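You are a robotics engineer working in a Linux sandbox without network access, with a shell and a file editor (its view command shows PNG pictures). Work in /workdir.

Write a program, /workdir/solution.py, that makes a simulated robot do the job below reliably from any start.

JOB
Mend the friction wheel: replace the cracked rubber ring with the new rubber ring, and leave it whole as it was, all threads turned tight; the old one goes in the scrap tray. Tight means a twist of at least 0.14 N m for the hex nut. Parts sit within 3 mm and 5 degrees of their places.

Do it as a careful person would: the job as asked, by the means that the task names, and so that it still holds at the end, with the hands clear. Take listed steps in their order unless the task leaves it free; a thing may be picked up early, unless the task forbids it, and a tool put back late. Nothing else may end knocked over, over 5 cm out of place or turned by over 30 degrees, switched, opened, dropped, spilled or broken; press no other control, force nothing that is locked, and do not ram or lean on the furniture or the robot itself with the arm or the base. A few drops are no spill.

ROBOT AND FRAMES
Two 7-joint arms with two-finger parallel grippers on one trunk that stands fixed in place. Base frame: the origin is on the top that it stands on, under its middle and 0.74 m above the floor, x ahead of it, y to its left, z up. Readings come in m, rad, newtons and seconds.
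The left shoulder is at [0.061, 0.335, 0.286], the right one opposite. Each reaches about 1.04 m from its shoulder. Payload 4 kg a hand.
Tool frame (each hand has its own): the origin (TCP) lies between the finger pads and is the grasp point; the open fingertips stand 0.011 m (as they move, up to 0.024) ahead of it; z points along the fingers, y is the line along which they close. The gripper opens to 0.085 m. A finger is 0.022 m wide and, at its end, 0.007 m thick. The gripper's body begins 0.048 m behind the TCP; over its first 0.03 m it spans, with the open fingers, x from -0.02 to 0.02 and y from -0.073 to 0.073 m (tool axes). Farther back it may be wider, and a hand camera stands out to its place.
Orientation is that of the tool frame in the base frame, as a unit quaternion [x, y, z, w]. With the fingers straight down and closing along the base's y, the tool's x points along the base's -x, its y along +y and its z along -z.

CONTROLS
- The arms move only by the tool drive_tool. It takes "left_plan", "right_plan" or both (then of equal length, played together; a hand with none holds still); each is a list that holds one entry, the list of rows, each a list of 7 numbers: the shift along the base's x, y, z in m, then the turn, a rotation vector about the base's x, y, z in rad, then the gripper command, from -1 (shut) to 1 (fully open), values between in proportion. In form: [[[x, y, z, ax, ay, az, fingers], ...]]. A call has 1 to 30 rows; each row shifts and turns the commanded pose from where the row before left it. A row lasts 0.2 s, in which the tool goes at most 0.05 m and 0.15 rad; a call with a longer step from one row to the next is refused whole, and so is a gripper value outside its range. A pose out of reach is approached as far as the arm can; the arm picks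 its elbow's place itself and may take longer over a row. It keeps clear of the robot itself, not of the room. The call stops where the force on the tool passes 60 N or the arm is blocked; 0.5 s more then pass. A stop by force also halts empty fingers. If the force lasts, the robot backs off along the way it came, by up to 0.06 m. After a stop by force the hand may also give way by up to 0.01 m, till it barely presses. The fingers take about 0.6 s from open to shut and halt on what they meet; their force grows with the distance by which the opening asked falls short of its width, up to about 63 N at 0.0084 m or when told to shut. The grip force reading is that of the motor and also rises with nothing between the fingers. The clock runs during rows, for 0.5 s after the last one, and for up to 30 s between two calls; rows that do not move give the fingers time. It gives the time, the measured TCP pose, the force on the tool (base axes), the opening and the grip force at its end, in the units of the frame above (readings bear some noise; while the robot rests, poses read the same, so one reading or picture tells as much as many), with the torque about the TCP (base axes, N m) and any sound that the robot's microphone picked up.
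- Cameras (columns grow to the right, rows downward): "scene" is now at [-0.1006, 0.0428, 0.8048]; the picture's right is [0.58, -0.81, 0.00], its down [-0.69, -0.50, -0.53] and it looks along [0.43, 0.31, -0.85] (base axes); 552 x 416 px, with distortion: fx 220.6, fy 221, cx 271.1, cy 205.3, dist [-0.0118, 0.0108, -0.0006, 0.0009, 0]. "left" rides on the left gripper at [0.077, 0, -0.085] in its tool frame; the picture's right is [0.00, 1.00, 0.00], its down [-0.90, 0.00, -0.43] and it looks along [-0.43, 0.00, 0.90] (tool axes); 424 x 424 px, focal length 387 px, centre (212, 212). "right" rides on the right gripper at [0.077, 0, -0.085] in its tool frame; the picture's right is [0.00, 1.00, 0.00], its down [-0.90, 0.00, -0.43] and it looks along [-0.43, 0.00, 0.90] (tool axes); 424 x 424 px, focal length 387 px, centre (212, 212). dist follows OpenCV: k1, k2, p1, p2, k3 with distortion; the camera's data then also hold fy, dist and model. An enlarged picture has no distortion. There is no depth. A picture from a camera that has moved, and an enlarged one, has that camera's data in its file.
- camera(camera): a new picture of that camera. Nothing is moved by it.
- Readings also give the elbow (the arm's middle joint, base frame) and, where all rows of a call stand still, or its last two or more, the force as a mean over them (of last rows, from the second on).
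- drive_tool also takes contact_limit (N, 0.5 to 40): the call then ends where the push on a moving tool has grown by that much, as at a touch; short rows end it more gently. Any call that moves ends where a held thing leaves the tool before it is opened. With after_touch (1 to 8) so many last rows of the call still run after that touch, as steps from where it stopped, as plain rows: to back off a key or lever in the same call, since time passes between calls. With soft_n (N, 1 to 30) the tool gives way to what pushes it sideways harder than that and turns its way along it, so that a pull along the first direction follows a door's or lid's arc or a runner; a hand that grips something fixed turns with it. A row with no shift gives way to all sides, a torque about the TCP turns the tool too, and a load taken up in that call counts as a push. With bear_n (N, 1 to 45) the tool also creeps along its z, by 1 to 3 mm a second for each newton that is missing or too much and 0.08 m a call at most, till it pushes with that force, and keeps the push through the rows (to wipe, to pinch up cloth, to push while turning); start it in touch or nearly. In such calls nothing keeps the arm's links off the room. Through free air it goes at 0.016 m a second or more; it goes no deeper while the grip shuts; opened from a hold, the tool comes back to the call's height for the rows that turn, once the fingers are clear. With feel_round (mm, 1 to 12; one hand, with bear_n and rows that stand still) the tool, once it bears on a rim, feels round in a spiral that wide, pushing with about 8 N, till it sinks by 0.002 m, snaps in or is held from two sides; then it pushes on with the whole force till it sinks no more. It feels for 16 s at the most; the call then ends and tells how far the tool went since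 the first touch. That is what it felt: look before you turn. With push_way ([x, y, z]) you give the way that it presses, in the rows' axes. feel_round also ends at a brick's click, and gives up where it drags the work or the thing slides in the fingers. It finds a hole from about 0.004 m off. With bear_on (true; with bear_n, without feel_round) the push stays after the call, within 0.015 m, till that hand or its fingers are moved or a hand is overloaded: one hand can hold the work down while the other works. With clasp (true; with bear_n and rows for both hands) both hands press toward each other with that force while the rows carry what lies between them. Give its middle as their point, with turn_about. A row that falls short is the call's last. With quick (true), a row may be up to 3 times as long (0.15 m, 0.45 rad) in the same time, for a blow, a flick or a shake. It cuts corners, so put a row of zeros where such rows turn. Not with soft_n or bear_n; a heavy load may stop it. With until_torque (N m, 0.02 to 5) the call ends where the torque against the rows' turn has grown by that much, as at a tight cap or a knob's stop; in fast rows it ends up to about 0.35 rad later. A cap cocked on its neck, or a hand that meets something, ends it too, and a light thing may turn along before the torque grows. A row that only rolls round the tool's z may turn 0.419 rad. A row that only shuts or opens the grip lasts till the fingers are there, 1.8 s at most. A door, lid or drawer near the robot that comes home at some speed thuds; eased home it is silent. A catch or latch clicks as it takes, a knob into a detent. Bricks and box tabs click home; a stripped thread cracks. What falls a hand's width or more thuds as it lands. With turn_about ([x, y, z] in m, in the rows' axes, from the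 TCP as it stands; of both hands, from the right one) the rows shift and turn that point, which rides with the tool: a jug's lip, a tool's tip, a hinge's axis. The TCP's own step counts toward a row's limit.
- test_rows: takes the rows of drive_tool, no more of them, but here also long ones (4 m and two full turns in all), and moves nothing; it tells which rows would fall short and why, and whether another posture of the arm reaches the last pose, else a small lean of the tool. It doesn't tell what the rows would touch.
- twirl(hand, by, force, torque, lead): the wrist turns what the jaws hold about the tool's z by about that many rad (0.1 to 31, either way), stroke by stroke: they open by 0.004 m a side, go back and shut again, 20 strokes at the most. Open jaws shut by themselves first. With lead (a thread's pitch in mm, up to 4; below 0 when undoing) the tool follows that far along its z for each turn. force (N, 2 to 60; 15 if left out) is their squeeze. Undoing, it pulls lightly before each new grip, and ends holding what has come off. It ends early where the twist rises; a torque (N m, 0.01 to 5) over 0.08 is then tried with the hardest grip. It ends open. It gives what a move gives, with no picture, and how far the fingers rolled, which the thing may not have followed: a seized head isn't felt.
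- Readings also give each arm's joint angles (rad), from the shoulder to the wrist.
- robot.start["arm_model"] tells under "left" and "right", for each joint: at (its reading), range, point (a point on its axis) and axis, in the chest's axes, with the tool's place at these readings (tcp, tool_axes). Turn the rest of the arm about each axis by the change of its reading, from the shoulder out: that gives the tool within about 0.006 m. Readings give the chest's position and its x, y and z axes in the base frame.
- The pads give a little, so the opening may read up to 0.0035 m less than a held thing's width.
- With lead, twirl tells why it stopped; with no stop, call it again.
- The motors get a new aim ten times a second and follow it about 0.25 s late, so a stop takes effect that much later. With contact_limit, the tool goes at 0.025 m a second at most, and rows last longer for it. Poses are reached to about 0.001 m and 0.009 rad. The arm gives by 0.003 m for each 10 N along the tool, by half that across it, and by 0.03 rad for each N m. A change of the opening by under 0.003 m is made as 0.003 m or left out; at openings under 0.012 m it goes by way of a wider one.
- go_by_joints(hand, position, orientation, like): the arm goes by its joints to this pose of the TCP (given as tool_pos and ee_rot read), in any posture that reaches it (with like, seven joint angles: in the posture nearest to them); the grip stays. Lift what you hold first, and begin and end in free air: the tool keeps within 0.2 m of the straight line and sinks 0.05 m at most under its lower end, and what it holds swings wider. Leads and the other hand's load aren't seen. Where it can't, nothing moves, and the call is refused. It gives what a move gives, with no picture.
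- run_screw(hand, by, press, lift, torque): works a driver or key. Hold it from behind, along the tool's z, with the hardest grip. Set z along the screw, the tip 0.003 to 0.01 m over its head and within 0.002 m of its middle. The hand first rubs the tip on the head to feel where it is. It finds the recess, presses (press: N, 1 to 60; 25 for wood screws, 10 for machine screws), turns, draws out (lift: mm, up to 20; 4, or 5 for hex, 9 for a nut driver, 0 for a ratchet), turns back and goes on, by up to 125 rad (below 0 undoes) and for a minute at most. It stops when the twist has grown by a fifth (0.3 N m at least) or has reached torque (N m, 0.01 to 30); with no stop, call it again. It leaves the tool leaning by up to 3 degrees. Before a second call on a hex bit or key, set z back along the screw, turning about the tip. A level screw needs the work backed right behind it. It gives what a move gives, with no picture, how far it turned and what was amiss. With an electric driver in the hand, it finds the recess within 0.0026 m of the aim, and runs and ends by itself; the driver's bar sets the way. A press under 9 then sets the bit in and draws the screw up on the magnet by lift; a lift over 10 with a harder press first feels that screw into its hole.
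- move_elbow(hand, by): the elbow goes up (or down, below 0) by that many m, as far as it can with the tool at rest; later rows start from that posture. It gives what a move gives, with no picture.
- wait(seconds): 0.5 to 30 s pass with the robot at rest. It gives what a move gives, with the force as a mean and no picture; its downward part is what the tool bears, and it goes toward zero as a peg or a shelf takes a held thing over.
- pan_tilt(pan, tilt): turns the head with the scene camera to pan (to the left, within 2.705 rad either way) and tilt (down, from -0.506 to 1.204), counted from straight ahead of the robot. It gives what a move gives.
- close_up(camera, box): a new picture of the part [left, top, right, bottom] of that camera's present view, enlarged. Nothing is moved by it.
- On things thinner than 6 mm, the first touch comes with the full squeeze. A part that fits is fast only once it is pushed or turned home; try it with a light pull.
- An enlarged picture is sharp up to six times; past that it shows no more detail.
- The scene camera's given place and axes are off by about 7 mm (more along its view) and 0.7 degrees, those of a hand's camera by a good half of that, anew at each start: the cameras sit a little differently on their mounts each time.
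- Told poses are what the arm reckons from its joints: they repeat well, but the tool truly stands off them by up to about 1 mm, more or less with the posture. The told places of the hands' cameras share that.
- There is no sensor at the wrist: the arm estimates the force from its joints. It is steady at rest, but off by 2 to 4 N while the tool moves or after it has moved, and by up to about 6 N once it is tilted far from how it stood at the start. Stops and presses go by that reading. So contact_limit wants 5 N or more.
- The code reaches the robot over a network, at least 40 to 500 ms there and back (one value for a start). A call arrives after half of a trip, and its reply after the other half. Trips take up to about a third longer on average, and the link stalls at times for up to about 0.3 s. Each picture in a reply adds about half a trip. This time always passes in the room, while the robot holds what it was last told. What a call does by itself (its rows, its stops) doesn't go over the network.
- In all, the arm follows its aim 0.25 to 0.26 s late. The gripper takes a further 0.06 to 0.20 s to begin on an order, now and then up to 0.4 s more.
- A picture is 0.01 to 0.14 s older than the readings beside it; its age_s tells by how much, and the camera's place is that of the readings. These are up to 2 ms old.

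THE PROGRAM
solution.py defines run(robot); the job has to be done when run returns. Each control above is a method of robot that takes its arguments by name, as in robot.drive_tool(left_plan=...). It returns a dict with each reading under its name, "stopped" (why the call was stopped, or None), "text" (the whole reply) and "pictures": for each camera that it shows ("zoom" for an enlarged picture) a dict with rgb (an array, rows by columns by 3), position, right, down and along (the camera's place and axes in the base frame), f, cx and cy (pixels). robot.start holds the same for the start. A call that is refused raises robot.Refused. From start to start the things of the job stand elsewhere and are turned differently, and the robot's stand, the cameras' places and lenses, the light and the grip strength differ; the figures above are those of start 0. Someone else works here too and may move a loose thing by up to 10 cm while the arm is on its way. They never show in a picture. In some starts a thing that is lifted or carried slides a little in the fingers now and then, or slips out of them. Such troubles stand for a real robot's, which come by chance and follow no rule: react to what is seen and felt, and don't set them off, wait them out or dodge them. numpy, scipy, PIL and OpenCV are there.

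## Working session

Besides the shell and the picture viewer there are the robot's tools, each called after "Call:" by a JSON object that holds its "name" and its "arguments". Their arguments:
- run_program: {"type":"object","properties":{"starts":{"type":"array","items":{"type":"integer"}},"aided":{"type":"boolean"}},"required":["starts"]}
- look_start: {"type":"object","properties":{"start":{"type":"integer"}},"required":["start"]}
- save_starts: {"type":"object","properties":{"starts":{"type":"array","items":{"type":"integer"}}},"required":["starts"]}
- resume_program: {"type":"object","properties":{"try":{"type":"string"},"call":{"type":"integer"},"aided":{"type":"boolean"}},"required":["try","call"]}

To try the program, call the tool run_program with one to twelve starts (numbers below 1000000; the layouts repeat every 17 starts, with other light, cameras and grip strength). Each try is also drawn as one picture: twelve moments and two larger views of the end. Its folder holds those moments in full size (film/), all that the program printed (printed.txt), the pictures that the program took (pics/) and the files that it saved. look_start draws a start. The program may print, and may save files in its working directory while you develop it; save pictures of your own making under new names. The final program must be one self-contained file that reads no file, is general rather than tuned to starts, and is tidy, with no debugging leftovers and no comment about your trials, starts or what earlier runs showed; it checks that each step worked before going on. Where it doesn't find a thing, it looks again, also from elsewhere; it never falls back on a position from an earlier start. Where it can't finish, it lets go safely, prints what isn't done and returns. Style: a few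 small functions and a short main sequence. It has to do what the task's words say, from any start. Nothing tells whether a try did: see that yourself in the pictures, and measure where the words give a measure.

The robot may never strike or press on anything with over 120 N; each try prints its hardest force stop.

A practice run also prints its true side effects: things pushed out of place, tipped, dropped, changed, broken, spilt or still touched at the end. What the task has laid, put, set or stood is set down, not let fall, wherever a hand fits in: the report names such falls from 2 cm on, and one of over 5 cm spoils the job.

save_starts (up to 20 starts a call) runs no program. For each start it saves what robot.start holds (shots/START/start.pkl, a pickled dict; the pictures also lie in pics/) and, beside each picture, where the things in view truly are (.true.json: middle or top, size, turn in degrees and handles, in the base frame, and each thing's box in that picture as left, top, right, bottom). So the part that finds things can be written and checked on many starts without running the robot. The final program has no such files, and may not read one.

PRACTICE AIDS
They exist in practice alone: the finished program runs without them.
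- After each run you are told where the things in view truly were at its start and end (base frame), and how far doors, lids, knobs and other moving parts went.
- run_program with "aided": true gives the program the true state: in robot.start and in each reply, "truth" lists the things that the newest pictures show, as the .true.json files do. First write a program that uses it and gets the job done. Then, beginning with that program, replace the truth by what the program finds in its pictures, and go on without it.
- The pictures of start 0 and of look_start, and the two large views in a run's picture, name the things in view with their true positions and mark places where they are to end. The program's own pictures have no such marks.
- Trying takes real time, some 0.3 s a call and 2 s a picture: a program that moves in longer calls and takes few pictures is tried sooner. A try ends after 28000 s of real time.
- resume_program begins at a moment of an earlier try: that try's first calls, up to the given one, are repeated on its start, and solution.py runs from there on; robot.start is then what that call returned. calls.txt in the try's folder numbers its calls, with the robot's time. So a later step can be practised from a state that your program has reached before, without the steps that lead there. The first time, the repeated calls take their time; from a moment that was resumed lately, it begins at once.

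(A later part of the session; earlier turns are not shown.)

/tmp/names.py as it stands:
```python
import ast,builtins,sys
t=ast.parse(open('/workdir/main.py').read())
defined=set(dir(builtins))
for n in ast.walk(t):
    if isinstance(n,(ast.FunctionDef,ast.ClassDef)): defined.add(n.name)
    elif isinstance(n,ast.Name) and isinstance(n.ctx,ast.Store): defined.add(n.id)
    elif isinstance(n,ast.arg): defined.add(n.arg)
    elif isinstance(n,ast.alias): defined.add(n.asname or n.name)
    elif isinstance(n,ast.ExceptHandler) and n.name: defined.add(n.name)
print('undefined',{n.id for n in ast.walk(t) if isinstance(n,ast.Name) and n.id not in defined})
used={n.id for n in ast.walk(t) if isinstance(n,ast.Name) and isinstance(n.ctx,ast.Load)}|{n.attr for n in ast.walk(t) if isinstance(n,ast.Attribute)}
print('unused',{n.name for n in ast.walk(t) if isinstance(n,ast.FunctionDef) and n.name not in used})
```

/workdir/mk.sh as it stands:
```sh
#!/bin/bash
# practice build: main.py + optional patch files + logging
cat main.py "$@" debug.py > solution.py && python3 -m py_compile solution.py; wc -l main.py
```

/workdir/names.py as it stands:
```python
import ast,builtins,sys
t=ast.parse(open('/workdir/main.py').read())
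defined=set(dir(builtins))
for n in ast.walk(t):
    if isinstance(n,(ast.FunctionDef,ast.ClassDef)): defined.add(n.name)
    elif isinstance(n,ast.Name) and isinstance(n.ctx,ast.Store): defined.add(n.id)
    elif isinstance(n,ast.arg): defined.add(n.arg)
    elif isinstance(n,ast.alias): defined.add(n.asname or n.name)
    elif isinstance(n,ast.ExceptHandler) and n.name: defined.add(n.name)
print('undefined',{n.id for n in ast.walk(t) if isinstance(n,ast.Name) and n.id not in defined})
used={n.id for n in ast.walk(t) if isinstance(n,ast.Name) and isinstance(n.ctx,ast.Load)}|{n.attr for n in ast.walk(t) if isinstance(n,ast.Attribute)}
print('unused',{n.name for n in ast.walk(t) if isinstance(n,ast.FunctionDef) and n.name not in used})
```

```bash
cd /workdir && sed -n 530,762p main.py
```

```text
            hand.go(dict(yaw=hand.yaw + wrap(bearing(line) - D(90) - hand.yaw)), HOLD, dict(width=NUT_GRASP.squeeze), HOLD)
            if not hand.grips(NUT_GRASP):
                raise Trouble(f'the grip on the {self.name} failed')
            levels.append(line @ (hand.read('tool_pos') + Rot.from_quat(hand.read('ee_rot')).apply(stance.tip))[:2])
            hand.go(dict(width=NUT_GRASP.opening))
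        self.seat.point[:2] = np.linalg.solve(lines, levels)

    def spin(self, hand, stance, height):
        """Run it along the stud to `height` strokes over its lowest; the low stance that it is turned from."""
        for _ in range(TRIES):
            low = stance._replace(point=at(self.seat.point, NUT_SEAT))
            top = self.feel_top(hand, low)
            if self.lowest is None:
                self.feel_axis(hand, low)
                self.lowest, low = top, stance._replace(point=at(self.seat.point, NUT_SEAT))
            count = round(height - (top - self.lowest) / STROKE_RISE)
            if abs(count) <= 3:
                return low
            self.strokes(hand, low, np.sign(count), abs(count))
        raise Trouble(f'the {self.name} does not turn')

    def loosen(self, hand, stance):
        return self.spin(hand, stance, 30).raised(THREAD_START - NUT_SEAT)

    def detach(self, hand, stance):
        for _ in range(16):
            if hand.comes_free():
                return
            self.strokes(hand, stance, 1)
        raise Trouble(f'the {self.name} does not come off')

    def attach(self, hand, left):
        for feel in (False, True) if left < 0.003 else ():
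            if feel:
                hand.lower(hand.aimed, slack=0.004)
                hand.feel_round(hand.aimed, 3)
            hand.go(HOLD, dict(yaw=hand.aimed.yaw - D(60)), HOLD, bear_n=5, push_way=[0, 0, -1])
            if not hand.comes_free():
                return True
        return False

    def tighten(self, hand, stance):
        """Run it down until it wedges the fingers apart, then finish with a hard grip."""
        low = self.spin(hand, stance, 2)
        for _ in range(12):
            self.strokes(hand, low, -1, sweep=D(30))
            if hand.read('gripper_width') < NUT_GRASP.width + 0.0008:
                hand.go(dict(yaw=low.yaw - D(60)), HOLD)
            if hand.read('gripper_width') >= NUT_GRASP.width + 0.0008:
                return self.strokes(hand, low, -1, squeeze=0)
        raise Trouble(f'the {self.name} does not get tight')


class Bench:
    """What is known of the table, and the two arms that work on it."""

    def __init__(self, robot):
        self.robot, self.hands = robot, (Hand(robot, 'left'), Hand(robot, 'right'))
        self.wheel, self.tray, self.stand = Part('wheel', DISC), Part('scrap tray', TRAY), Part('wrench stand', STAND)
        self.wrench = Part('wrench', WRENCH, WRENCH_LIES, WRENCH_REST)
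        self.plate = Part('side plate', PLATE, PLATE_LIES)
        self.old_ring, self.new_ring = Part('cracked ring', OLD_RING, RING_LIES), Part('new ring', NEW_RING, RING_LIES)
        self.nuts = [Nut(f'{nth} nut', NUT, NUT_LIES) for nth in ('first', 'second', 'third')]
        self.parts = [self.wheel, self.tray, self.stand, self.wrench, self.plate, self.old_ring, self.new_ring, *self.nuts]
        self.near = self.far = self.busy = self.table = None
        self.pins, self.snags = [], []

    # ------------------------------------------------------------ getting about

    def obstacles(self, without=None):
        """Upright cylinders (x, y, radius, top) for the things that lie about."""
        return np.array([(*p.pose[:2], p.shape.radius, p.pose[2] + p.shape.height) for p in self.parts
                         if p.pose is not None and not p.seated and p not in (without, *(h.held for h in self.hands))]
                        + [(0, 0, 0, 0)])

    def strain(self, hand, stance, swing=0):
        """How awkward a stance is: for the arm, for the things round the hand, and by how it went before."""
        pins = self.pins if any(p.lie and gap(p.pose, stance.point) < 0.001 for p in self.parts) else []
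        things = np.array([thing for thing in (*self.obstacles(), *pins) if gap(thing, stance.point) > 0.6 * thing[2]])
        total = abs(stance.lean) / D(10) + sum(5 for snag in self.snags if gap(snag.point, stance.point) < 0.008
                                               and abs(wrap(snag.yaw - stance.yaw, D(180))) < D(25))
        for pose in (stance, stance._replace(yaw=stance.yaw + swing)):
            wrist, balls = pose.of(WRIST), pose.of(BALLS[:, :3])
            if not 0.25 < np.linalg.norm(wrist - hand.shoulder) < 0.73 or (balls[2:, 2] < BALLS[2:, 3]).any():
                return math.inf
            aside = np.linalg.norm(balls[:, None, :2] - things[:, :2], axis=2) - things[:, 2]
            room = np.hypot(np.maximum(aside, 0), np.maximum(balls[:, 2:] - things[:, 3], 0)) - BALLS[:, 3:]
            excess = (*(0.015 - room.min(axis=0)) / 0.004, (0.32 - gap(wrist, hand.shoulder)) / 0.03,
                      (np.abs(balls[:, 0] - 0.19).max() - 0.18) / 0.03, (abs(pose.yaw - hand.ahead(wrist)) - D(100)) / D(30),
                      *[(0.17 - gap(p, other.shoulder)) / 0.02 for p in (wrist, *balls[-2:]) for other in self.hands])
            total += sum(max(e, 0) for e in excess) / 2
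        return total

    def way(self, hand, start, goal, spread=0.06):
        """Legs that rise over the things on the way, cross over and end above or at the goal."""
        points, things = route(start.point, goal.point, hand.shoulder), self.obstacles()
        fine = np.concatenate([np.linspace(a, b, 5) for a, b in zip(points, points[1:])])
        aside = np.linalg.norm(fine[:, None] - things[:, :2], axis=2).min(axis=0) - things[:, 2]
        height = np.select([aside < spread, aside < 0.15], [things[:, 3] + 0.025, things[:, 3] - 0.03], 0.03).max()
        legs = [dict(tip=goal.tip, point=at(start.point, max(height, start.point[2])))]
        for share, xy in zip(np.linspace(0, 1, len(points))[1:], points[1:]):
            z, yaw, lean = (a + share * (b - a) for a, b in zip((start.point[2], *start[1:3]), (goal.point[2], *goal[1:3])))
            legs.append(dict(point=at(xy, max(z, height)), yaw=yaw, lean=lean))
        return legs

    def stances(self, hand, places, turn=0.0, lean=0.0, tip=FINGERTIPS):
        """(strain, stance, place) for each way the hand can stand at the places, the easiest first."""
        options = []
        for rank, place in enumerate(places):
            for angle in place.angles:
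                yaw = angle + turn + place.swing / 2
                along, across = ray(yaw + spokes(4)[:2]) @ place.slope
                middle = Stance(place.point - UP * math.sin(across) * tip[1], yaw, lean + along, tip)
                ahead = hand.ahead(middle.of(WRIST))
                stance = middle._replace(yaw=ahead + wrap(middle.yaw - ahead) - place.swing / 2)
                cost = self.strain(hand, stance, place.swing) + abs(across) / D(8) + 0.1 * (rank + abs(wrap(yaw - ahead)))
                options.append((cost, stance, place))
        return sorted((o for o in options if o[0] < math.inf), key=lambda o: o[0])

    def visit(self, hand, options, spread=0.06):
        """Go above the first of the options that the arm can reach; its stance, or None."""
        hand.sync()
        for _, stance, place in options[:12]:
            legs = self.way(hand, hand.stance.by(stance.tip), stance, spread)
            if hand.can(*legs, stance._asdict(), dict(yaw=stance.yaw + place.swing)):
                hand.go(*legs, HOLD)
                return stance
        return None

    def park(self, hand):
        hand.sync()
        hand.tip = FINGERTIPS
        if gap(hand.point, hand.home.point) > 0.01 or hand.point[2] > 0.2:
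            hand.go(*self.way(hand, hand.stance, hand.home), dict(width=OPEN), HOLD)
            hand.straighten()

    def use(self, hand):
        """Only one arm is out over the table at a time."""
        if self.busy not in (None, hand):
            self.park(self.busy)
        self.busy = hand
        return hand

    # ------------------------------------------------------------ finding things

    def scene(self):
        return View(self.robot.camera(camera='scene')['pictures']['scene'])

    def taken(self, part):
        """Circles (x, y, radius) round the things that could be mistaken for a part."""
        twins = [p for p in self.parts if p is not part and p.pose is not None and p.lies and p.lies is part.lies]
        circles = [(*p.pose[:2], 0.012 + 0.2 * p.shape.radius) for p in twins]
        if part in (self.stand, *self.nuts):
            circles.append((*self.wheel.pose[:2], 0.11 if part is self.stand else 0.012))
        return circles

    def sight(self, part, view, reach=0.13):
        """Look for a part round where it last was, or all over the table; True if it shows."""
        guess, reach = (part.pose, reach) if part.pose is not None else (np.array([0.18, 0, part.rest, 0, 0]), 0.8)
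        for z in dict.fromkeys((min(guess[2], part.rest), part.rest)):
            pose = locate(view, part.shape, np.r_[guess[:2], z, guess[3], 0], reach, self.taken(part))
            if pose is not None:
                part.settle(pose)
                return True
        return False

    def look_at(self, hand, point, yaws, distance):
        """A view of a point from the easiest stance; None if the arm gets to none."""
        place = Place(point, yaws)
        options = [(strain, stance.by(FINGERTIPS), place) for lean in (0, D(15), D(25))
                   for strain, stance, _ in self.stances(self.use(hand), [place], lean=lean, tip=UP * distance)]
        return hand.look() if self.visit(hand, sorted(options, key=lambda o: o[0])) else None

    def find(self, *parts):
        """Look where the first of the parts last was, then with the head's camera, then from station to station."""
        middle = self.wheel.pose if self.wheel.pose is not None else np.zeros(2)
        last = [at(p.pose, 0.03) for p in parts[:1] if p.pose is not None]
        stations = [at((x, middle[1] + y), 0.03) for x in (0.12, 0.3) for y in np.linspace(-0.36, 0.36, 5)]
        for point in [*last, None, *sorted(stations, key=lambda p: gap(p, (*last, self.near.home.point)[0]))]:
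            view = self.scene() if point is None else self.look_at(self.hands[int(point[1] < 0)], point, spokes(12), 0.18)
            parts = [p for p in parts if not (view and (view.hand or p.shape is not NUT) and self.sight(p, view, 0.6))]
            if not parts:
                return
        raise Trouble(f'the {parts[0].name} is not to be found')

    def look_round(self, point, distance):
        """Two views of a point from different sides, by one hand; none if neither hand gets them."""
        for hand in self.far, self.near:
            views = []
            for side in (-50, 50, 0, 120):
                yaws = hand.ahead(point) + np.radians([side, side - 10, side + 10])
                views += filter(None, [self.look_at(hand, point, yaws, distance)])
                if len(views) == 2:
                    return views
        return []

    def examine(self, part, point, distance, reach):
        """(contrast, pose, lie) of the best match for a part round a point."""
        views = self.look_round(point, distance) if abs(point[0] - 0.2) < 0.21 else []
        matches = [locate_fallen(views, lie, point, reach, self.taken(part)) for lie in part.lies if views]
        return max(matches, key=lambda match: match[0], default=(0, None, None))

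    def search(self, part):
        """Find a lost part, however it has come to lie: from afar round where it last was, then from close by."""
        for offset in [(0, 0), *0.12 * ray(spokes(6))] if part.lies else ():
            score, pose, lie = self.examine(part, at(part.pose[:2] + offset, 0.02), 0.15 + part.shape.radius, 0.11)
            if score > 0.45:
                middle = pose[:3] + Rot.from_euler('ZY', pose[3:]).apply(lie.shape.edges[:, [0, 1, 5]].mean(axis=0))
                score, pose, lie = self.examine(part, middle, 0.07 + part.shape.radius, 0.006 + part.shape.radius)
            if score > 0.6:
                return part.settle(pose, lie)
        self.find(part)

    def calibrate(self, hand):
        """Look at the wheel from several sides: that gives its pose and the camera's mount for this arm."""
        views, pose = [], self.wheel.pose
        for offset, distance in ((-60, 0.09), (-20, 0.12), (20, 0.09), (60, 0.12), (0, 0.08), (90, 0.09), (-90, 0.09)):
            view = len(views) < 4 and self.look_at(hand, at(pose, NUT_SEAT), [self.near.ahead(pose[:3]) + D(offset)], distance)
            found = locate(view, WHEEL, pose, 0.05) if view else None
            if found is not None:
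                views, pose = views + [view], found
        if len(views) < 2:
            raise Trouble(f'the {hand.side} hand cannot get a good look at the wheel')
        hand.wheel = self.wheel.pose = fit(views, WHEEL, pose, (0.02, 0.02, 0.0003, 1, 0), (0.004,) * 3 + (0.007,) * 3)
        hand.mount = views[0].mount

    def survey(self):
        """Draw the arms aside and find everything."""
        scenes = [View(self.robot.start['pictures']['scene'])]
        side = self.wheel.pose[1] if self.sight(self.wheel, scenes[0]) else 0.0
        self.near, self.far = self.hands if side > 0 else self.hands[::-1]
        for hand, azimuth, reach in ((self.near, D(30) + 2.4 * abs(side), 0.36), (self.far, 0, 0.29)):
            hand.home = Stance(at(hand.shoulder[:2] + reach * ray(hand.sign * azimuth), 0.17), 0, 0)
```

```bash
cd /workdir && ./mk.sh && python3 names.py
```

```text
1091 main.py
undefined set()
unused {'run', '__init__'}
```

Call:
{"name": "run_program", "arguments": {"starts": [22,24,25,27,28,32,18,19,20,23,29,30], "aided": true}}

```text
start 22: the program ran to its end; ended at 1576 s after 579 calls; force stops 0; side effects: none; picture: runs/032_start22/film.png
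truly, at the start (base frame, m): new rubber ring middle [0.291, -0.594, 0.007], turned 103.0 degrees; side plate middle [0.2, -0.32, 0.056], turned 90.0 degrees; cracked rubber ring middle [0.2, -0.32, 0.04], turned 90.0 degrees; scrap top [0.255, -0.004, 0.004], turned 101.0 degrees; scrap tray middle [0.255, -0.004, 0.015], turned 101.0 degrees
truly, at the end (base frame, m): new rubber ring middle [0.2, -0.319, 0.04], turned -75.0 degrees; side plate middle [0.2, -0.32, 0.055], turned 90.0 degrees; hex nut middle [0.165, -0.32, 0.055], turned 82.0 degrees; cracked rubber ring middle [0.255, -0.005, 0.011], turned 131.0 degrees; scrap top [0.255, -0.004, 0.004], turned 101.0 degrees; leaflet middle [-0.133, -0.432, 0.133], turned 90.0 degrees; scrap tray middle [0.255, -0.004, 0.015], turned 101.0 degrees
Trying again: the right arm stopped: stopped in row 7 (right hand): the held thing left the tool; the commanded pose is now the measured one
The wheel is mended.

start 24: the program ran to its end; ended at 2506 s after 858 calls; force stops 0; side effects: none; picture: runs/032_start24/film.png
truly, at the start (base frame, m): new rubber ring middle [0.277, -0.495, 0.007], turned -22.0 degrees; side plate middle [0.2, -0.27, 0.056], turned 90.0 degrees; cracked rubber ring middle [0.2, -0.27, 0.04], turned 90.0 degrees; scrap top [0.194, 0.059, 0.004], turned 72.0 degrees
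truly, at the end (base frame, m): new rubber ring middle [0.201, -0.27, 0.04], turned 9.0 degrees; side plate middle [0.2, -0.27, 0.055], turned 90.0 degrees; hex nut middle [0.165, -0.27, 0.055], turned 81.0 degrees; cracked rubber ring middle [0.194, 0.059, 0.011], turned 81.0 degrees; scrap top [0.194, 0.059, 0.004], turned 72.0 degrees; scrap tray middle [0.194, 0.059, 0.015], turned 72.0 degrees
The wheel is mended.

start 25: the program ran to its end; ended at 1512 s after 593 calls; force stops 0; side effects: none; picture: runs/032_start25/film.png
truly, at the start (base frame, m): new rubber ring middle [0.321, -0.415, 0.007], turned 73.0 degrees; side plate middle [0.2, -0.32, 0.056], turned 90.0 degrees; cracked rubber ring middle [0.2, -0.32, 0.04], turned 90.0 degrees; scrap top [0.278, -0.138, 0.004], turned 83.0 degrees; scrap tray middle [0.278, -0.138, 0.015], turned 83.0 degrees
truly, at the end (base frame, m): new rubber ring middle [0.2, -0.321, 0.04], turned -10.0 degrees; side plate middle [0.2, -0.32, 0.055], turned 89.0 degrees; hex nut middle [0.165, -0.32, 0.055], turned 81.0 degrees; cracked rubber ring middle [0.279, -0.137, 0.011], turned 21.0 degrees; scrap top [0.278, -0.138, 0.004], turned 83.0 degrees
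Trying again: the left arm reaches no place for the new ring
Trying again: the left arm reaches no place for the new ring
Trying again: the left arm stopped: out of reach
Trying again: the left arm stopped: out of reach
Trying again: the left arm stopped: out of reach
Trying again: the left arm stopped: out of reach
The wheel is mended.

start 27: the program ran to its end; ended at 1598 s after 577 calls; force stops 0; side effects: none; picture: runs/032_start27/film.png
truly, at the start (base frame, m): new rubber ring middle [0.208, 0.237, 0.007], turned 96.0 degrees; side plate middle [0.15, 0.07, 0.056], turned -90.0 degrees; cracked rubber ring middle [0.15, 0.07, 0.04], turned -90.0 degrees; scrap top [0.07, -0.179, 0.004], turned -88.0 degrees; auger grease tin middle [0.579, 0.53, 0.463], turned -89.0 degrees; leaflet middle [0.449, 0.081, 0.133], turned -88.0 degrees; gearbox oil bottle middle [0.579, 0.4, 0.528], turned -107.0 degrees; socket wrench middle [0.255, -0.139, 0.057], turned -63.0 degrees; wrench stand middle [0.255, -0.139, 0.019], turned -63.0 degrees
truly, at the end (base frame, m): new rubber ring middle [0.149, 0.07, 0.04], turned 88.0 degrees; side plate middle [0.15, 0.071, 0.055], turned -90.0 degrees; hex nut middle [0.185, 0.07, 0.055], turned -95.0 degrees; hex nut middle [0.132, 0.1, 0.055], turned -99.0 degrees; hex nut middle [0.133, 0.04, 0.055], turned -92.0 degrees; cracked rubber ring middle [0.067, -0.176, 0.011], turned -26.0 degrees; scrap top [0.07, -0.179, 0.004], turned -88.0 degrees; socket wrench middle [0.255, -0.14, 0.057], turned -63.0 degrees; wrench stand middle [0.255, -0.139, 0.019], turned -63.0 degrees; auger grease tin middle [0.579, 0.53, 0.463], turned -89.0 degrees; scrap tray middle [0.07, -0.179, 0.015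], turned -88.0 degrees; chute slick can middle [0.579, -0.45, 0.514], turned -106.0 degrees; gearbox oil bottle middle [0.579, 0.4, 0.528], turned -107.0 degrees; leaflet middle [0.449, 0.081, 0.133], turned -88.0 degrees
Trying again: the right arm stopped: stopped in row 7 (right hand): the held thing left the tool; the commanded pose is now the measured one
The wheel is mended.

start 28: the program ran to its end; ended at 1498 s after 558 calls; force stops 0; side effects: none; picture: runs/032_start28/film.png
truly, at the start (base frame, m): new rubber ring middle [0.213, -0.559, 0.007], turned 103.0 degrees; side plate middle [0.2, -0.32, 0.056], turned 90.0 degrees; hex nut middle [0.165, -0.32, 0.055], turned 90.0 degrees; cracked rubber ring middle [0.2, -0.32, 0.04], turned 90.0 degrees; scrap top [0.306, -0.093, 0.004], turned 88.0 degrees; scrap tray middle [0.306, -0.093, 0.015], turned 88.0 degrees
truly, at the end (base frame, m): new rubber ring middle [0.201, -0.32, 0.04], turned 161.0 degrees; side plate middle [0.2, -0.32, 0.055], turned 90.0 degrees; hex nut middle [0.165, -0.32, 0.055], turned 82.0 degrees; hex nut middle [0.217, -0.29, 0.055], turned 85.0 degrees; cracked rubber ring middle [0.305, -0.091, 0.011], turned -172.0 degrees; scrap top [0.306, -0.093, 0.004], turned 88.0 degrees; leaflet middle [-0.123, -0.415, 0.133], turned 89.0 degrees
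The wheel is mended.

start 32: the program ran to its end; ended at 1559 s after 554 calls; force stops 0; side effects: none; picture: runs/032_start32/film.png
truly, at the start (base frame, m): new rubber ring middle [0.316, -0.381, 0.007], turned -159.0 degrees; side plate middle [0.2, -0.27, 0.056], turned 90.0 degrees; cracked rubber ring middle [0.2, -0.27, 0.04], turned 90.0 degrees; scrap top [0.17, 0.054, 0.004], turned 93.0 degrees
truly, at the end (base frame, m): new rubber ring middle [0.2, -0.269, 0.04], turned 130.0 degrees; side plate middle [0.201, -0.27, 0.055], turned 89.0 degrees; hex nut middle [0.165, -0.27, 0.055], turned 79.0 degrees; cracked rubber ring middle [0.172, 0.055, 0.011], turned 33.0 degrees; scrap top [0.17, 0.054, 0.004], turned 93.0 degrees; scrap tray middle [0.17, 0.054, 0.015], turned 93.0 degrees
The wheel is mended.

start 18: the program ran to its end; ended at 1513 s after 599 calls; force stops 0; side effects: none; picture: runs/032_start18/film.png
truly, at the start (base frame, m): new rubber ring middle [0.243, -0.515, 0.007], turned 154.0 degrees; side plate middle [0.2, -0.27, 0.056], turned 90.0 degrees; cracked rubber ring middle [0.2, -0.27, 0.04], turned 90.0 degrees; scrap top [0.255, -0.07, 0.004], turned 65.0 degrees; scrap tray middle [0.255, -0.07, 0.015], turned 65.0 degrees
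truly, at the end (base frame, m): new rubber ring middle [0.201, -0.27, 0.04], turned -131.0 degrees; side plate middle [0.2, -0.27, 0.055], turned 90.0 degrees; hex nut middle [0.165, -0.27, 0.055], turned 84.0 degrees; cracked rubber ring middle [0.255, -0.071, 0.011], turned 97.0 degrees; scrap top [0.255, -0.07, 0.004], turned 65.0 degrees; leaflet middle [-0.1, -0.422, 0.133], turned 92.0 degrees
Trying again: the left arm stopped: stopped in row 7 (left hand): the held thing left the tool; the commanded pose is now the measured one
The wheel is mended.

start 19: the program ran to its end; ended at 1700 s after 567 calls; force stops 0; side effects: none; picture: runs/032_start19/film.png
truly, at the start (base frame, m): new rubber ring middle [0.248, -0.514, 0.007], turned 108.0 degrees; side plate middle [0.2, -0.32, 0.056], turned 90.0 degrees; cracked rubber ring middle [0.2, -0.32, 0.04], turned 90.0 degrees; scrap top [0.278, -0.074, 0.004], turned 113.0 degrees; scrap tray middle [0.278, -0.074, 0.015], turned 113.0 degrees
truly, at the end (base frame, m): new rubber ring middle [0.2, -0.319, 0.04], turned 135.0 degrees; side plate middle [0.2, -0.32, 0.055], turned 90.0 degrees; hex nut middle [0.165, -0.32, 0.055], turned 81.0 degrees; cracked rubber ring middle [0.279, -0.071, 0.011], turned 31.0 degrees; scrap top [0.278, -0.074, 0.004], turned 113.0 degrees
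The wheel is mended.

start 20: the program ran to its end; ended at 1543 s after 565 calls; force stops 0; side effects: none; picture: runs/032_start20/film.png
truly, at the start (base frame, m): new rubber ring middle [0.195, -0.504, 0.007], turned -45.0 degrees; side plate middle [0.2, -0.32, 0.056], turned 90.0 degrees; cracked rubber ring middle [0.2, -0.32, 0.04], turned 90.0 degrees; scrap top [0.282, -0.014, 0.004], turned 118.0 degrees; scrap tray middle [0.282, -0.014, 0.015], turned 118.0 degrees
truly, at the end (base frame, m): new rubber ring middle [0.201, -0.32, 0.04], turned 26.0 degrees; side plate middle [0.199, -0.32, 0.055], turned 90.0 degrees; hex nut middle [0.165, -0.32, 0.055], turned 83.0 degrees; cracked rubber ring middle [0.284, -0.015, 0.011], turned 38.0 degrees; scrap top [0.282, -0.014, 0.004], turned 118.0 degrees; leaflet middle [-0.111, -0.439, 0.133], turned 94.0 degrees; scrap tray middle [0.282, -0.014, 0.015], turned 118.0 degrees
The wheel is mended.

start 23: the program ran to its end; ended at 5832 s after 2444 calls; force stops 0; side effects: none; picture: runs/032_start23/film.png
truly, at the start (base frame, m): new rubber ring middle [0.315, 0.055, 0.007], turned 58.0 degrees; side plate middle [0.15, 0.13, 0.056], turned 90.0 degrees; cracked rubber ring middle [0.15, 0.13, 0.04], turned 90.0 degrees; scrap top [0.234, 0.346, 0.004], turned 86.0 degrees; scrap tray middle [0.234, 0.346, 0.015], turned 86.0 degrees
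truly, at the end (base frame, m): new rubber ring middle [0.15, 0.129, 0.04], turned 152.0 degrees; side plate middle [0.151, 0.13, 0.055], turned 89.0 degrees; hex nut middle [0.128, 0.13, 0.056], turned 104.0 degrees; hex nut middle [0.168, 0.1, 0.055], turned 87.0 degrees; hex nut middle [0.168, 0.16, 0.055], turned -157.0 degrees; cracked rubber ring middle [0.235, 0.347, 0.011], turned 56.0 degrees; scrap top [0.234, 0.346, 0.004], turned 86.0 degrees; scrap tray middle [0.234, 0.346, 0.015], turned 86.0 degrees
p on the third nut failed
Trying again: the grip on the third nut failed
Trying again: the grip on the third nut failed
Trying again: the grip on the third nut failed
Trying again: the grip on the third nut failed
Trying again: the grip on the third nut failed
Trying again: the work on the third nut keeps going wrong
Trying again: the grip on the third nut failed
Trying again: the grip on the third nut failed
Trying again: the grip on the third nut failed
Trying again: the grip on the third nut failed
Trying again: the grip on the third nut failed
Trying again: the grip on the third nut failed
Trying again: the grip on the third nut failed
Trying again: the grip on the third nut failed
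Trying again: the grip on the third nut failed
Trying again: the grip on the third nut failed
Trying again: the work on the third nut keeps going wrong
Trying again: the grip on the third nut failed
Trying again: the grip on the third nut failed
Trying again: the grip on the third nut failed
Trying again: the grip on the third nut failed
Trying again: the grip on the third nut failed
Trying again: the grip on the third nut failed
Trying again: the grip on the third nut failed
Trying again: the grip on the third nut failed
Trying again: the grip on the third nut failed
Trying again: the grip on the third nut failed
Trying again: the work on the third nut keeps going wrong
Trying again: the grip on the third nut failed
Trying again: the grip on the third nut failed
Trying again: the grip on the third nut failed
Trying again: the grip on the third nut failed
Trying again: the grip on the third nut failed
Trying again: the grip on the third nut failed
Trying again: the grip on the third nut failed
Trying again: the grip on the third nut failed
Trying again: the grip on the third nut failed
Trying again: the grip on the third nut failed
Trying again: the work on the third nut keeps going wrong
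Trying again: the grip on the third nut failed
Trying again: the grip on the third nut failed
Trying again: the grip on the third nut failed
Trying again: the grip on the third nut failed
Trying again: the grip on the third nut failed
Trying again: the grip on the third nut failed
Trying again: the grip on the third nut failed
Trying again: the grip on the third nut failed
Trying again: the grip on the third nut failed
Trying again: the grip on the third nut failed
Trying again: the work on the third nut keeps going wrong
The wheel is not mended: the work on the third nut keeps going wrong

start 29: the program ran to its end; ended at 1515 s after 617 calls; force stops 0; side effects: none; picture: runs/032_start29/film.png
truly, at the start (base frame, m): new rubber ring middle [0.309, -0.401, 0.007], turned 178.0 degrees; side plate middle [0.2, -0.22, 0.056], turned 90.0 degrees; hex nut middle [0.165, -0.22, 0.055], turned 90.0 degrees; hex nut middle [0.217, -0.19, 0.055], turned 90.0 degrees; cracked rubber ring middle [0.2, -0.22, 0.04], turned 90.0 degrees; scrap top [0.288, 0.053, 0.004], turned 115.0 degrees; scrap tray middle [0.288, 0.053, 0.015], turned 115.0 degrees
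truly, at the end (base frame, m): new rubber ring middle [0.201, -0.22, 0.04], turned 69.0 degrees; side plate middle [0.199, -0.22, 0.055], turned 90.0 degrees; hex nut middle [0.165, -0.22, 0.055], turned 84.0 degrees; hex nut middle [0.217, -0.19, 0.055], turned 85.0 degrees; cracked rubber ring middle [0.287, 0.052, 0.011], turned 34.0 degrees; scrap top [0.288, 0.053, 0.004], turned 115.0 degrees; scrap tray middle [0.288, 0.053, 0.015], turned 115.0 degrees
The wheel is mended.

start 30: the program ran to its end; ended at 1514 s after 548 calls; force stops 0; side effects: none; picture: runs/032_start30/film.png
truly, at the start (base frame, m): new rubber ring middle [0.198, 0.299, 0.007], turned -74.0 degrees; side plate middle [0.15, 0.07, 0.056], turned -90.0 degrees; cracked rubber ring middle [0.15, 0.07, 0.04], turned -90.0 degrees; scrap top [0.038, -0.167, 0.004], turned -87.0 degrees; auger grease tin middle [0.579, 0.53, 0.463], turned -89.0 degrees; socket wrench middle [0.248, -0.062, 0.057], turned -94.0 degrees; gearbox oil bottle middle [0.579, 0.4, 0.528], turned -107.0 degrees; leaflet middle [0.454, 0.241, 0.133], turned -99.0 degrees; wrench stand middle [0.248, -0.062, 0.019], turned -94.0 degrees
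truly, at the end (base frame, m): new rubber ring middle [0.149, 0.07, 0.04], turned -25.0 degrees; side plate middle [0.15, 0.07, 0.055], turned -90.0 degrees; hex nut middle [0.185, 0.07, 0.055], turned -103.0 degrees; hex nut middle [0.132, 0.1, 0.055], turned -103.0 degrees; hex nut middle [0.132, 0.04, 0.055], turned -103.0 degrees; cracked rubber ring middle [0.038, -0.168, 0.011], turned -118.0 degrees; scrap top [0.038, -0.167, 0.004], turned -87.0 degrees; socket wrench middle [0.248, -0.061, 0.057], turned -93.0 degrees; wrench stand middle [0.248, -0.062, 0.019], turned -94.0 degrees; auger grease tin middle [0.579, 0.53, 0.463], turned -89.0 degrees; leaflet middle [0.454, 0.241, 0.133], turned -99.0 degrees; scrap tray middle [0.038, -0.167, 0.015], turned -87.0 degrees; gearbox oil bottle middle [0.579, 0.4, 0.528], turned -107.0 degrees
The wheel is mended.
```

```bash
cd /workdir; grep -n "PRINT\|FALLEN" runs/032_start23/log.txt | cut -c1-230 | head -30; echo; grep -n "PRINT\|FALLEN" runs/032_start25/log.txt | cut -c1-230 | head -30; echo; grep -n "PRINT\|FALLEN\|>> search\|>> find" runs/032_start24/log.txt | cut -c1-230 | head -30
```

```text
629:PRINT Trying again: the fingers do not get round the third nut
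638:FALLEN 1 third nut lie0 far 0.58 [0.1387 0.1204 0.0196] [-28.   0.] 6s [([0.128, 0.13, 0.056], 104.0, 90)]
639:FALLEN 2 third nut lie1 far 0.73 [0.1415 0.1193 0.0194] [8. 0.] 13s [([0.128, 0.13, 0.056], 104.0, 90)]
644:FALLEN 3 third nut lie0 close 0.47 [0.1345 0.1224 0.0315] [-27.   0.] 0s [([0.128, 0.13, 0.056], 104.0, 90)]
645:FALLEN 4 third nut lie1 close 0.71 [0.1364 0.1199 0.0316] [16.  0.] 0s [([0.128, 0.13, 0.056], 104.0, 90)]
656:PRINT Trying again: the grip on the third nut failed
665:FALLEN 5 third nut lie0 far 0.54 [0.1352 0.121  0.0178] [14.  0.] 6s [([0.128, 0.13, 0.056], 104.0, 90)]
666:FALLEN 6 third nut lie1 far 0.75 [0.1376 0.12   0.0153] [10.  0.] 14s [([0.128, 0.13, 0.056], 104.0, 90)]
671:FALLEN 7 third nut lie0 close 0.48 [0.1351 0.122  0.0303] [16.  0.] 0s [([0.128, 0.13, 0.056], 104.0, 90)]
672:FALLEN 8 third nut lie1 close 0.70 [0.1376 0.1196 0.0309] [16.  0.] 0s [([0.128, 0.13, 0.056], 104.0, 90)]
682:PRINT Trying again: the grip on the third nut failed
691:FALLEN 9 third nut lie0 far 0.53 [0.135  0.1204 0.0165] [13.  0.] 6s [([0.128, 0.13, 0.056], 104.0, 90)]
692:FALLEN 10 third nut lie1 far 0.76 [0.1372 0.1195 0.0137] [15.  0.] 14s [([0.128, 0.13, 0.056], 104.0, 90)]
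697:FALLEN 11 third nut lie0 close 0.49 [0.1355 0.1217 0.0305] [-19.   0.] 0s [([0.128, 0.13, 0.056], 104.0, 90)]
698:FALLEN 12 third nut lie1 close 0.63 [0.1353 0.1219 0.0378] [12.  0.] 0s [([0.128, 0.13, 0.056], 104.0, 90)]
708:PRINT Trying again: the grip on the third nut failed
717:FALLEN 13 third nut lie0 far 0.58 [0.1259 0.1298 0.0536] [-9.  0.] 6s [([0.128, 0.13, 0.056], 104.0, 90)]
718:FALLEN 14 third nut lie1 far 0.75 [0.1379 0.119  0.0139] [14.  0.] 14s [([0.128, 0.13, 0.056], 104.0, 90)]
723:FALLEN 15 third nut lie0 close 0.49 [0.1351 0.122  0.0303] [19.  0.] 0s [([0.128, 0.13, 0.056], 104.0, 90)]
724:FALLEN 16 third nut lie1 close 0.70 [0.1375 0.1197 0.031 ] [16.  0.] 0s [([0.128, 0.13, 0.056], 104.0, 90)]
734:PRINT Trying again: the grip on the third nut failed
743:FALLEN 17 third nut lie0 far 0.52 [0.1268 0.1303 0.0532] [-17.   0.] 6s [([0.128, 0.13, 0.056], 104.0, 90)]
744:FALLEN 18 third nut lie1 far 0.77 [0.1377 0.1199 0.0153] [10.  0.] 13s [([0.128, 0.13, 0.056], 104.0, 90)]
749:FALLEN 19 third nut lie0 close 0.49 [0.1352 0.1222 0.0311] [-32.   0.] 0s [([0.128, 0.13, 0.056], 104.0, 90)]
750:FALLEN 20 third nut lie1 close 0.71 [0.1377 0.1196 0.0316] [17.  0.] 0s [([0.128, 0.13, 0.056], 104.0, 90)]
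760:PRINT Trying again: the grip on the third nut failed
769:FALLEN 21 third nut lie0 far 0.55 [0.1349 0.1219 0.0178] [23.  0.] 6s [([0.128, 0.13, 0.056], 104.0, 90)]
770:FALLEN 22 third nut lie1 far 0.78 [0.1373 0.1201 0.0155] [15.  0.] 13s [([0.128, 0.13, 0.056], 104.0, 90)]
775:FALLEN 23 third nut lie0 close 0.48 [0.1353 0.1216 0.0308] [-32.   0.] 0s [([0.128, 0.13, 0.056], 104.0, 90)]
776:FALLEN 24 third nut lie1 close 0.72 [0.1377 0.1195 0.0311] [12.  0.] 0s [([0.128, 0.13, 0.056], 104.0, 90)]

416:PRINT Trying again: the left arm reaches no place for the new ring
433:PRINT Trying again: the left arm reaches no place for the new ring
436:PRINT Trying again: the left arm stopped: out of reach
439:PRINT Trying again: the left arm stopped: out of reach
442:PRINT Trying again: the left arm stopped: out of reach
445:PRINT Trying again: the left arm stopped: out of reach
745:PRINT The wheel is mended.

204:>> search  first nut t=411
209:FALLEN 1 first nut lie0 far 0.61 [ 0.2603 -0.1799 -0.0012] [-29.   0.] 6s [([0.26, -0.18, 0.005], 30.0, 0)]
210:FALLEN 2 first nut lie1 far 0.53 [ 0.2593 -0.178   0.0019] [7. 0.] 15s [([0.26, -0.18, 0.005], 30.0, 0)]
215:FALLEN 3 first nut lie0 close 0.58 [ 0.2599 -0.1797 -0.0005] [17.  0.] 0s [([0.26, -0.18, 0.005], 30.0, 0)]
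216:FALLEN 4 first nut lie1 close 0.49 [ 0.2588 -0.1789  0.0064] [8. 0.] 0s [([0.26, -0.18, 0.005], 30.0, 0)]
221:FALLEN 5 first nut lie0 far 0.31 [ 0.2837 -0.2012  0.0719] [-56.   0.] 5s [([0.26, -0.18, 0.005], 30.0, 0)]
222:FALLEN 6 first nut lie1 far 0.22 [ 0.2719 -0.1904  0.0443] [30.  0.] 10s [([0.26, -0.18, 0.005], 30.0, 0)]
227:FALLEN 7 first nut lie0 far 0.26 [ 0.2673 -0.0109 -0.0004] [-19.   0.] 7s [([0.26, -0.18, 0.005], 30.0, 0)]
228:FALLEN 8 first nut lie1 far 0.34 [ 0.2692 -0.0064  0.0074] [-105.    0.] 15s [([0.26, -0.18, 0.005], 30.0, 0)]
233:FALLEN 9 first nut lie0 far 0.36 [ 0.2588 -0.1793  0.0052] [-29.   0.] 7s [([0.26, -0.18, 0.005], 30.0, 0)]
234:FALLEN 10 first nut lie1 far 0.39 [ 0.1107 -0.1259  0.0516] [73.  0.] 14s [([0.165, -0.27, 0.055], 137.0, 0)]
239:FALLEN 11 first nut lie0 far 0.34 [ 0.135  -0.1611 -0.001 ] [-13.   0.] 6s [([0.165, -0.27, 0.055], 137.0, 0)]
240:FALLEN 12 first nut lie1 far 0.41 [ 0.1889 -0.2828  0.0011] [-30.   0.] 14s [([0.165, -0.27, 0.055], 137.0, 0)]
245:FALLEN 13 first nut lie0 far 0.55 [ 0.2595 -0.1789 -0.0022] [-9.  0.] 7s [([0.26, -0.18, 0.005], 30.0, 0)]
246:FALLEN 14 first nut lie1 far 0.44 [ 0.2601 -0.1788 -0.0009] [55.  0.] 14s [([0.26, -0.18, 0.005], 30.0, 0)]
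251:FALLEN 15 first nut lie0 close 0.56 [ 0.2599 -0.1798  0.0001] [-30.   0.] 0s [([0.26, -0.18, 0.005], 30.0, 0)]
252:FALLEN 16 first nut lie1 close 0.48 [ 0.26   -0.1783  0.0074] [57.  0.] 0s [([0.26, -0.18, 0.005], 30.0, 0)]
257:FALLEN 17 first nut lie0 far 0.34 [ 0.2575 -0.326  -0.0055] [30.  0.] 7s [([0.217, -0.24, 0.055], 142.0, 0)]
258:FALLEN 18 first nut lie1 far 0.39 [ 0.2563 -0.3245  0.0072] [-3.  0.] 13s [([0.217, -0.24, 0.055], 142.0, 0)]
259:>> find  first nut t=608
472:>> search  scrap tray t=1073
473:>> find  scrap tray t=1073
505:>> search  new ring t=1117
515:FALLEN 19 new ring lie0 far 0.80 [ 0.2245 -0.5591 -0.0021] [2. 0.] 4s [([0.226, -0.56, 0.007], -24.0, 0)]
525:FALLEN 20 new ring lie0 close 0.79 [ 0.2254 -0.5591 -0.0012] [-16.   1.] 2s [([0.226, -0.56, 0.007], -24.0, 0)]
584:>> search  first nut t=1243
589:FALLEN 21 first nut lie0 far 0.61 [ 0.2601 -0.1796 -0.001 ] [-30.   0.] 6s [([0.26, -0.18, 0.005], 30.0, 0)]
590:FALLEN 22 first nut lie1 far 0.53 [ 0.2596 -0.1804  0.0098] [63.  0.] 14s [([0.26, -0.18, 0.005], 30.0, 0)]
595:FALLEN 23 first nut lie0 close 0.57 [ 0.26   -0.1797 -0.0006] [-28.   0.] 0s [([0.26, -0.18, 0.005], 30.0, 0)]
596:FALLEN 24 first nut lie1 close 0.50 [ 0.2612 -0.1777  0.0036] [92.  0.] 0s [([0.26, -0.18, 0.005], 30.0, 0)]
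```

```bash
cd /workdir && sed -n 575,632p runs/032_start23/log.txt | cut -c1-210
```

```text
   #451 drive r t=1103 tip [0.1677 0.1598 0.0498] y29 l0 w0.0241 g0 F [ 0  0 -2] q [ 1.8  0.8  0.8 -0.3]  
   #452 drive r t=1111 tip [0.1684 0.16   0.0507] y30 l-0 w0.0129 g32 F [2 1 1] q [ 1.8  0.8  0.7 -0.3] quick=True 
   #453 drive r t=1112 tip [0.1672 0.1594 0.0497] y30 l-0 w0.0244 g0 F [ 0  1 -2] q [ 1.8  0.8  0.7 -0.3]  
   #454 drive r t=1120 tip [0.1689 0.1604 0.0512] y30 l-0 w0.0129 g31 F [2 0 3] q [ 1.8  0.8  0.7 -0.3] quick=True 
   #455 drive r t=1121 tip [0.1675 0.1597 0.0498] y30 l-0 w0.0244 g0 F [ 1  0 -1] q [ 1.8  0.8  0.7 -0.3]  
   #456 drive r t=1129 tip [0.168  0.1597 0.0505] y29 l0 w0.0129 g31 F [2 1 0] q [ 1.8  0.8  0.7 -0.3] quick=True 
   #457 drive r t=1130 tip [0.1675 0.1593 0.0494] y29 l0 w0.0244 g0 F [ 1 -1 -1] q [ 1.8  0.8  0.7 -0.3]  
   #458 drive r t=1138 tip [0.1675 0.1597 0.0507] y29 l0 w0.0129 g32 F [ 0  0 -1] q [ 1.8  0.8  0.7 -0.3] quick=True 
   #459 drive r t=1140 tip [0.1675 0.1598 0.0507] y29 l0 w0.0244 g0 F [ 0  0 -1] q [ 1.8  0.8  0.7 -0.3]  
   #460 drive r t=1148 tip [0.1677 0.1596 0.0502] y29 l0 w0.0129 g31 F [ 1 -2  0] q [ 1.8  0.8  0.7 -0.3] quick=True 
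   #461 drive r t=1149 tip [0.1674 0.1593 0.0489] y29 l0 w0.0244 g0 F [ 0  0 -2] q [ 1.8  0.8  0.7 -0.3]  
   #462 drive r t=1157 tip [0.1674 0.1596 0.0501] y29 l0 w0.0129 g31 F [ 1 -1 -1] q [ 1.8  0.8  0.7 -0.3] quick=True 
   #463 drive r t=1158 tip [0.1674 0.1596 0.0501] y29 l0 w0.0244 g0 F [ 0 -1 -1] q [ 1.8  0.8  0.7 -0.3]  
   #464 drive r t=1166 tip [0.1674 0.1595 0.0502] y30 l-0 w0.0129 g31 F [ 0 -3  0] q [ 1.8  0.8  0.7 -0.3] quick=True 
   #465 drive r t=1168 tip [0.1674 0.1595 0.0502] y30 l-0 w0.0244 g0 F [ 0 -2 -1] q [ 1.8  0.8  0.7 -0.3]  
   #466 drive r t=1173 tip [0.1681 0.1597 0.0502] y29 l0 w0.0129 g31 F [3 1 1] q [ 1.8  0.8  0.7 -0.3] quick=True 
   #467 drive r t=1177 tip [0.1673 0.1593 0.0739] y89 l-0 w0.0000 g48 F [ 0  0 -2] q [1.6 0.7 0.5 0.5]  
   #468 drive r t=1179 tip [0.1672 0.1598 0.0576] y89 l0 w0.0000 g55 F [ 0  0 -1] q [1.6 0.7 0.4 0.5] contact_limit=7 stopped in row 7 (right hand): the force on the tool changed by as muc
   #469 drive r t=1180 tip [0.1671 0.1597 0.0607] y89 l-0 w0.0000 g48 F [ 2  1 -2] q [1.6 0.7 0.5 0.5]  
   #470 drive r t=1182 tip [0.1681 0.1592 0.0575] y90 l-0 w0.0000 g55 F [2 0 0] q [1.6 0.7 0.4 0.5] contact_limit=7 stopped in row 5 (right hand): the force on the tool changed by as muc
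   #471 drive r t=1183 tip [0.1677 0.1594 0.0609] y90 l-0 w0.0000 g48 F [ 1  1 -1] q [1.6 0.7 0.4 0.5]  
   #472 drive r t=1185 tip [0.1669 0.1591 0.0743] y90 l0 w0.0241 g0 F [ 1  1 -2] q [1.6 0.7 0.5 0.5]  
   #473 drive r t=1187 tip [0.1678 0.1593 0.0494] y89 l0 w0.0241 g0 F [ 1  1 -1] q [1.6 0.7 0.4 0.5] contact_limit=7 
<< feel_top second nut right [0.1674 0.1595 0.05  ] y89 l0 -> 0.0075
<< spin second nut right [0.1674 0.1595 0.0575] y89 l0 2 -> [0.1674 0.1595 0.05  ] y89 l0
   #474 drive r t=1188 tip [0.1678 0.1595 0.0497] y89 l0 w0.0241 g0 F [ 1  1 -1] q [1.6 0.7 0.4 0.5]  
   #475 drive r t=1190 tip [0.1677 0.1594 0.0494] y59 l-0 w0.0129 g31 F [ 3 -1  0] q [1.7 0.8 0.6 0.1] quick=True 
   #476 drive r t=1192 tip [0.1676 0.1596 0.0494] y30 l-0 w0.0129 g31 F [ 0  1 -1] q [ 1.8  0.8  0.7 -0.3]  
   #477 drive r t=1193 tip [0.1675 0.1596 0.0493] y30 l-0 w0.0244 g0 F [ 0  1 -2] q [ 1.8  0.8  0.7 -0.3]  
   #478 drive r t=1196 tip [0.1683 0.1604 0.0509] y59 l0 w0.0129 g31 F [0 3 0] q [ 1.5  0.7  0.2 -0.2] quick=True 
   #479 drive r t=1198 tip [0.1687 0.16   0.0508] y29 l-0 w0.0129 g31 F [3 2 0] q [ 1.5  0.7  0.3 -0.6]  
   #480 drive r t=1199 tip [0.1679 0.1593 0.0495] y29 l0 w0.0241 g0 F [ 1  0 -2] q [ 1.5  0.7  0.3 -0.6]  
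   #481 drive r t=1202 tip [0.1678 0.1598 0.0504] y59 l-0 w0.0129 g31 F [ 3  0 -1] q [ 1.3  0.7 -0.1 -0.4] quick=True 
   #482 drive r t=1203 tip [0.1678 0.1598 0.0504] y29 l-0 w0.0129 g32 F [ 6 -2 -2] q [ 1.4  0.7  0.  -0.8]  
   #483 drive r t=1204 tip [0.1668 0.16   0.0504] y29 l-0 w0.0244 g0 F [ 2 -1 -2] q [ 1.4  0.7  0.  -0.8]  
   #484 drive r t=1207 tip [0.1675 0.1595 0.0504] y60 l0 w0.0141 g35 F [ 0 -1 -2] q [ 1.1  0.7 -0.3 -0.6] quick=True 
   #485 drive r t=1208 tip [0.1675 0.1595 0.0504] y60 l0 w0.0241 g0 F [ 1 -1 -2] q [ 1.1  0.7 -0.3 -0.6]  
   #486 drive r t=1211 tip [0.1668 0.1592 0.0493] y30 l-0 w0.0148 g64 F [-1 -3 -1] q [ 1.5  0.7  0.2 -0.7] quick=True 
<< tighten second nut right [0.1674 0.1595 0.0575] y89 l0 -> None
   #487 drive r t=1213 tip [0.1675 0.1592 0.1019] y29 l-1 w0.0244 g0 F [ 0  0 -2] q [ 1.5  0.6  0.3 -0.7]  
<< choose_grip  right third nut  ([0.115  0.1294 0.0575] [3.1309 6.2725] -1.0472 (0 0)) -> (0.5236 0.0000 [0.115  0.1294 0.0575] y29 l0)
   #490 drive r t=1216 tip [0.1157 0.1296 0.0992] y30 l0 w0.0244 g0 F [ 0  0 -3] q [ 1.6  0.6  0.2 -0.8]  
>> tighten third nut right [0.115  0.1294 0.0575] y29 l0 t=1216
>> spin third nut right [0.115  0.1294 0.0575] y29 l0 2 t=1216
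   #491 drive r t=1217 tip [0.1153 0.1293 0.0752] y30 l0 w0.0000 g46 F [ 2  0 -2] q [ 1.6  0.6  0.2 -0.8]  
   #492 drive r t=1219 tip [0.1149 0.1307 0.0601] y29 l-0 w0.0000 g47 F [0 0 0] q [ 1.6  0.6  0.2 -0.8] contact_limit=7 stopped in row 7 (right hand): the force on the tool changed by as muc
   #493 drive r t=1220 tip [0.115  0.13   0.0628] y29 l-0 w0.0000 g46 F [ 1  1 -2] q [ 1.6  0.6  0.2 -0.8]  
   #494 drive r t=1222 tip [0.1148 0.1303 0.0596] y30 l-0 w0.0000 g46 F [ 1  0 -2] q [ 1.6  0.6  0.2 -0.8] contact_limit=7 stopped in row 5 (right hand): the force on the tool changed by as muc
   #495 drive r t=1223 tip [0.1148 0.1288 0.0625] y30 l-0 w0.0000 g46 F [ 2  0 -2] q [ 1.6  0.6  0.2 -0.8]  
   #496 drive r t=1224 tip [0.1149 0.1279 0.0742] y29 l0 w0.0241 g0 F [ 1  1 -3] q [ 1.6  0.6  0.2 -0.8]  
   #497 drive r t=1226 tip [0.1158 0.1297 0.0595] y29 l0 w0.0241 g0 F [ 1 -1  1] q [ 1.6  0.6  0.2 -0.8] contact_limit=7 stopped in row 7 (right hand): the force on the tool changed by as muc
   #498 drive r t=1227 tip [0.1149 0.1293 0.0625] y29 l0 w0.0241 g0 F [ 0  0 -3] q [ 1.6  0.6  0.2 -0.8]  
   #499 drive r t=1229 tip [0.1149 0.1298 0.0585] y29 l0 w0.0241 g0 F [ 1  0 -3] q [ 1.6  0.6  0.2 -0.8] contact_limit=7 stopped in row 5 (right hand): the force on the tool changed by as muc
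   #500 drive r t=1230 tip [0.1148 0.1295 0.0618] y29 l0 w0.0241 g0 F [ 0  0 -4] q [ 1.6  0.6  0.2 -0.8]  
PRINT Trying again: the fingers do not get round the third nut
>> recover  third nut t=1230
   #501 drive r t=1232 tip [0.115  0.1298 0.1141] y29 l0 w0.0318 g0 F [ 1  0 -4] q [ 1.6  0.5  0.2 -0.8]  
<< recover  third nut -> None
```

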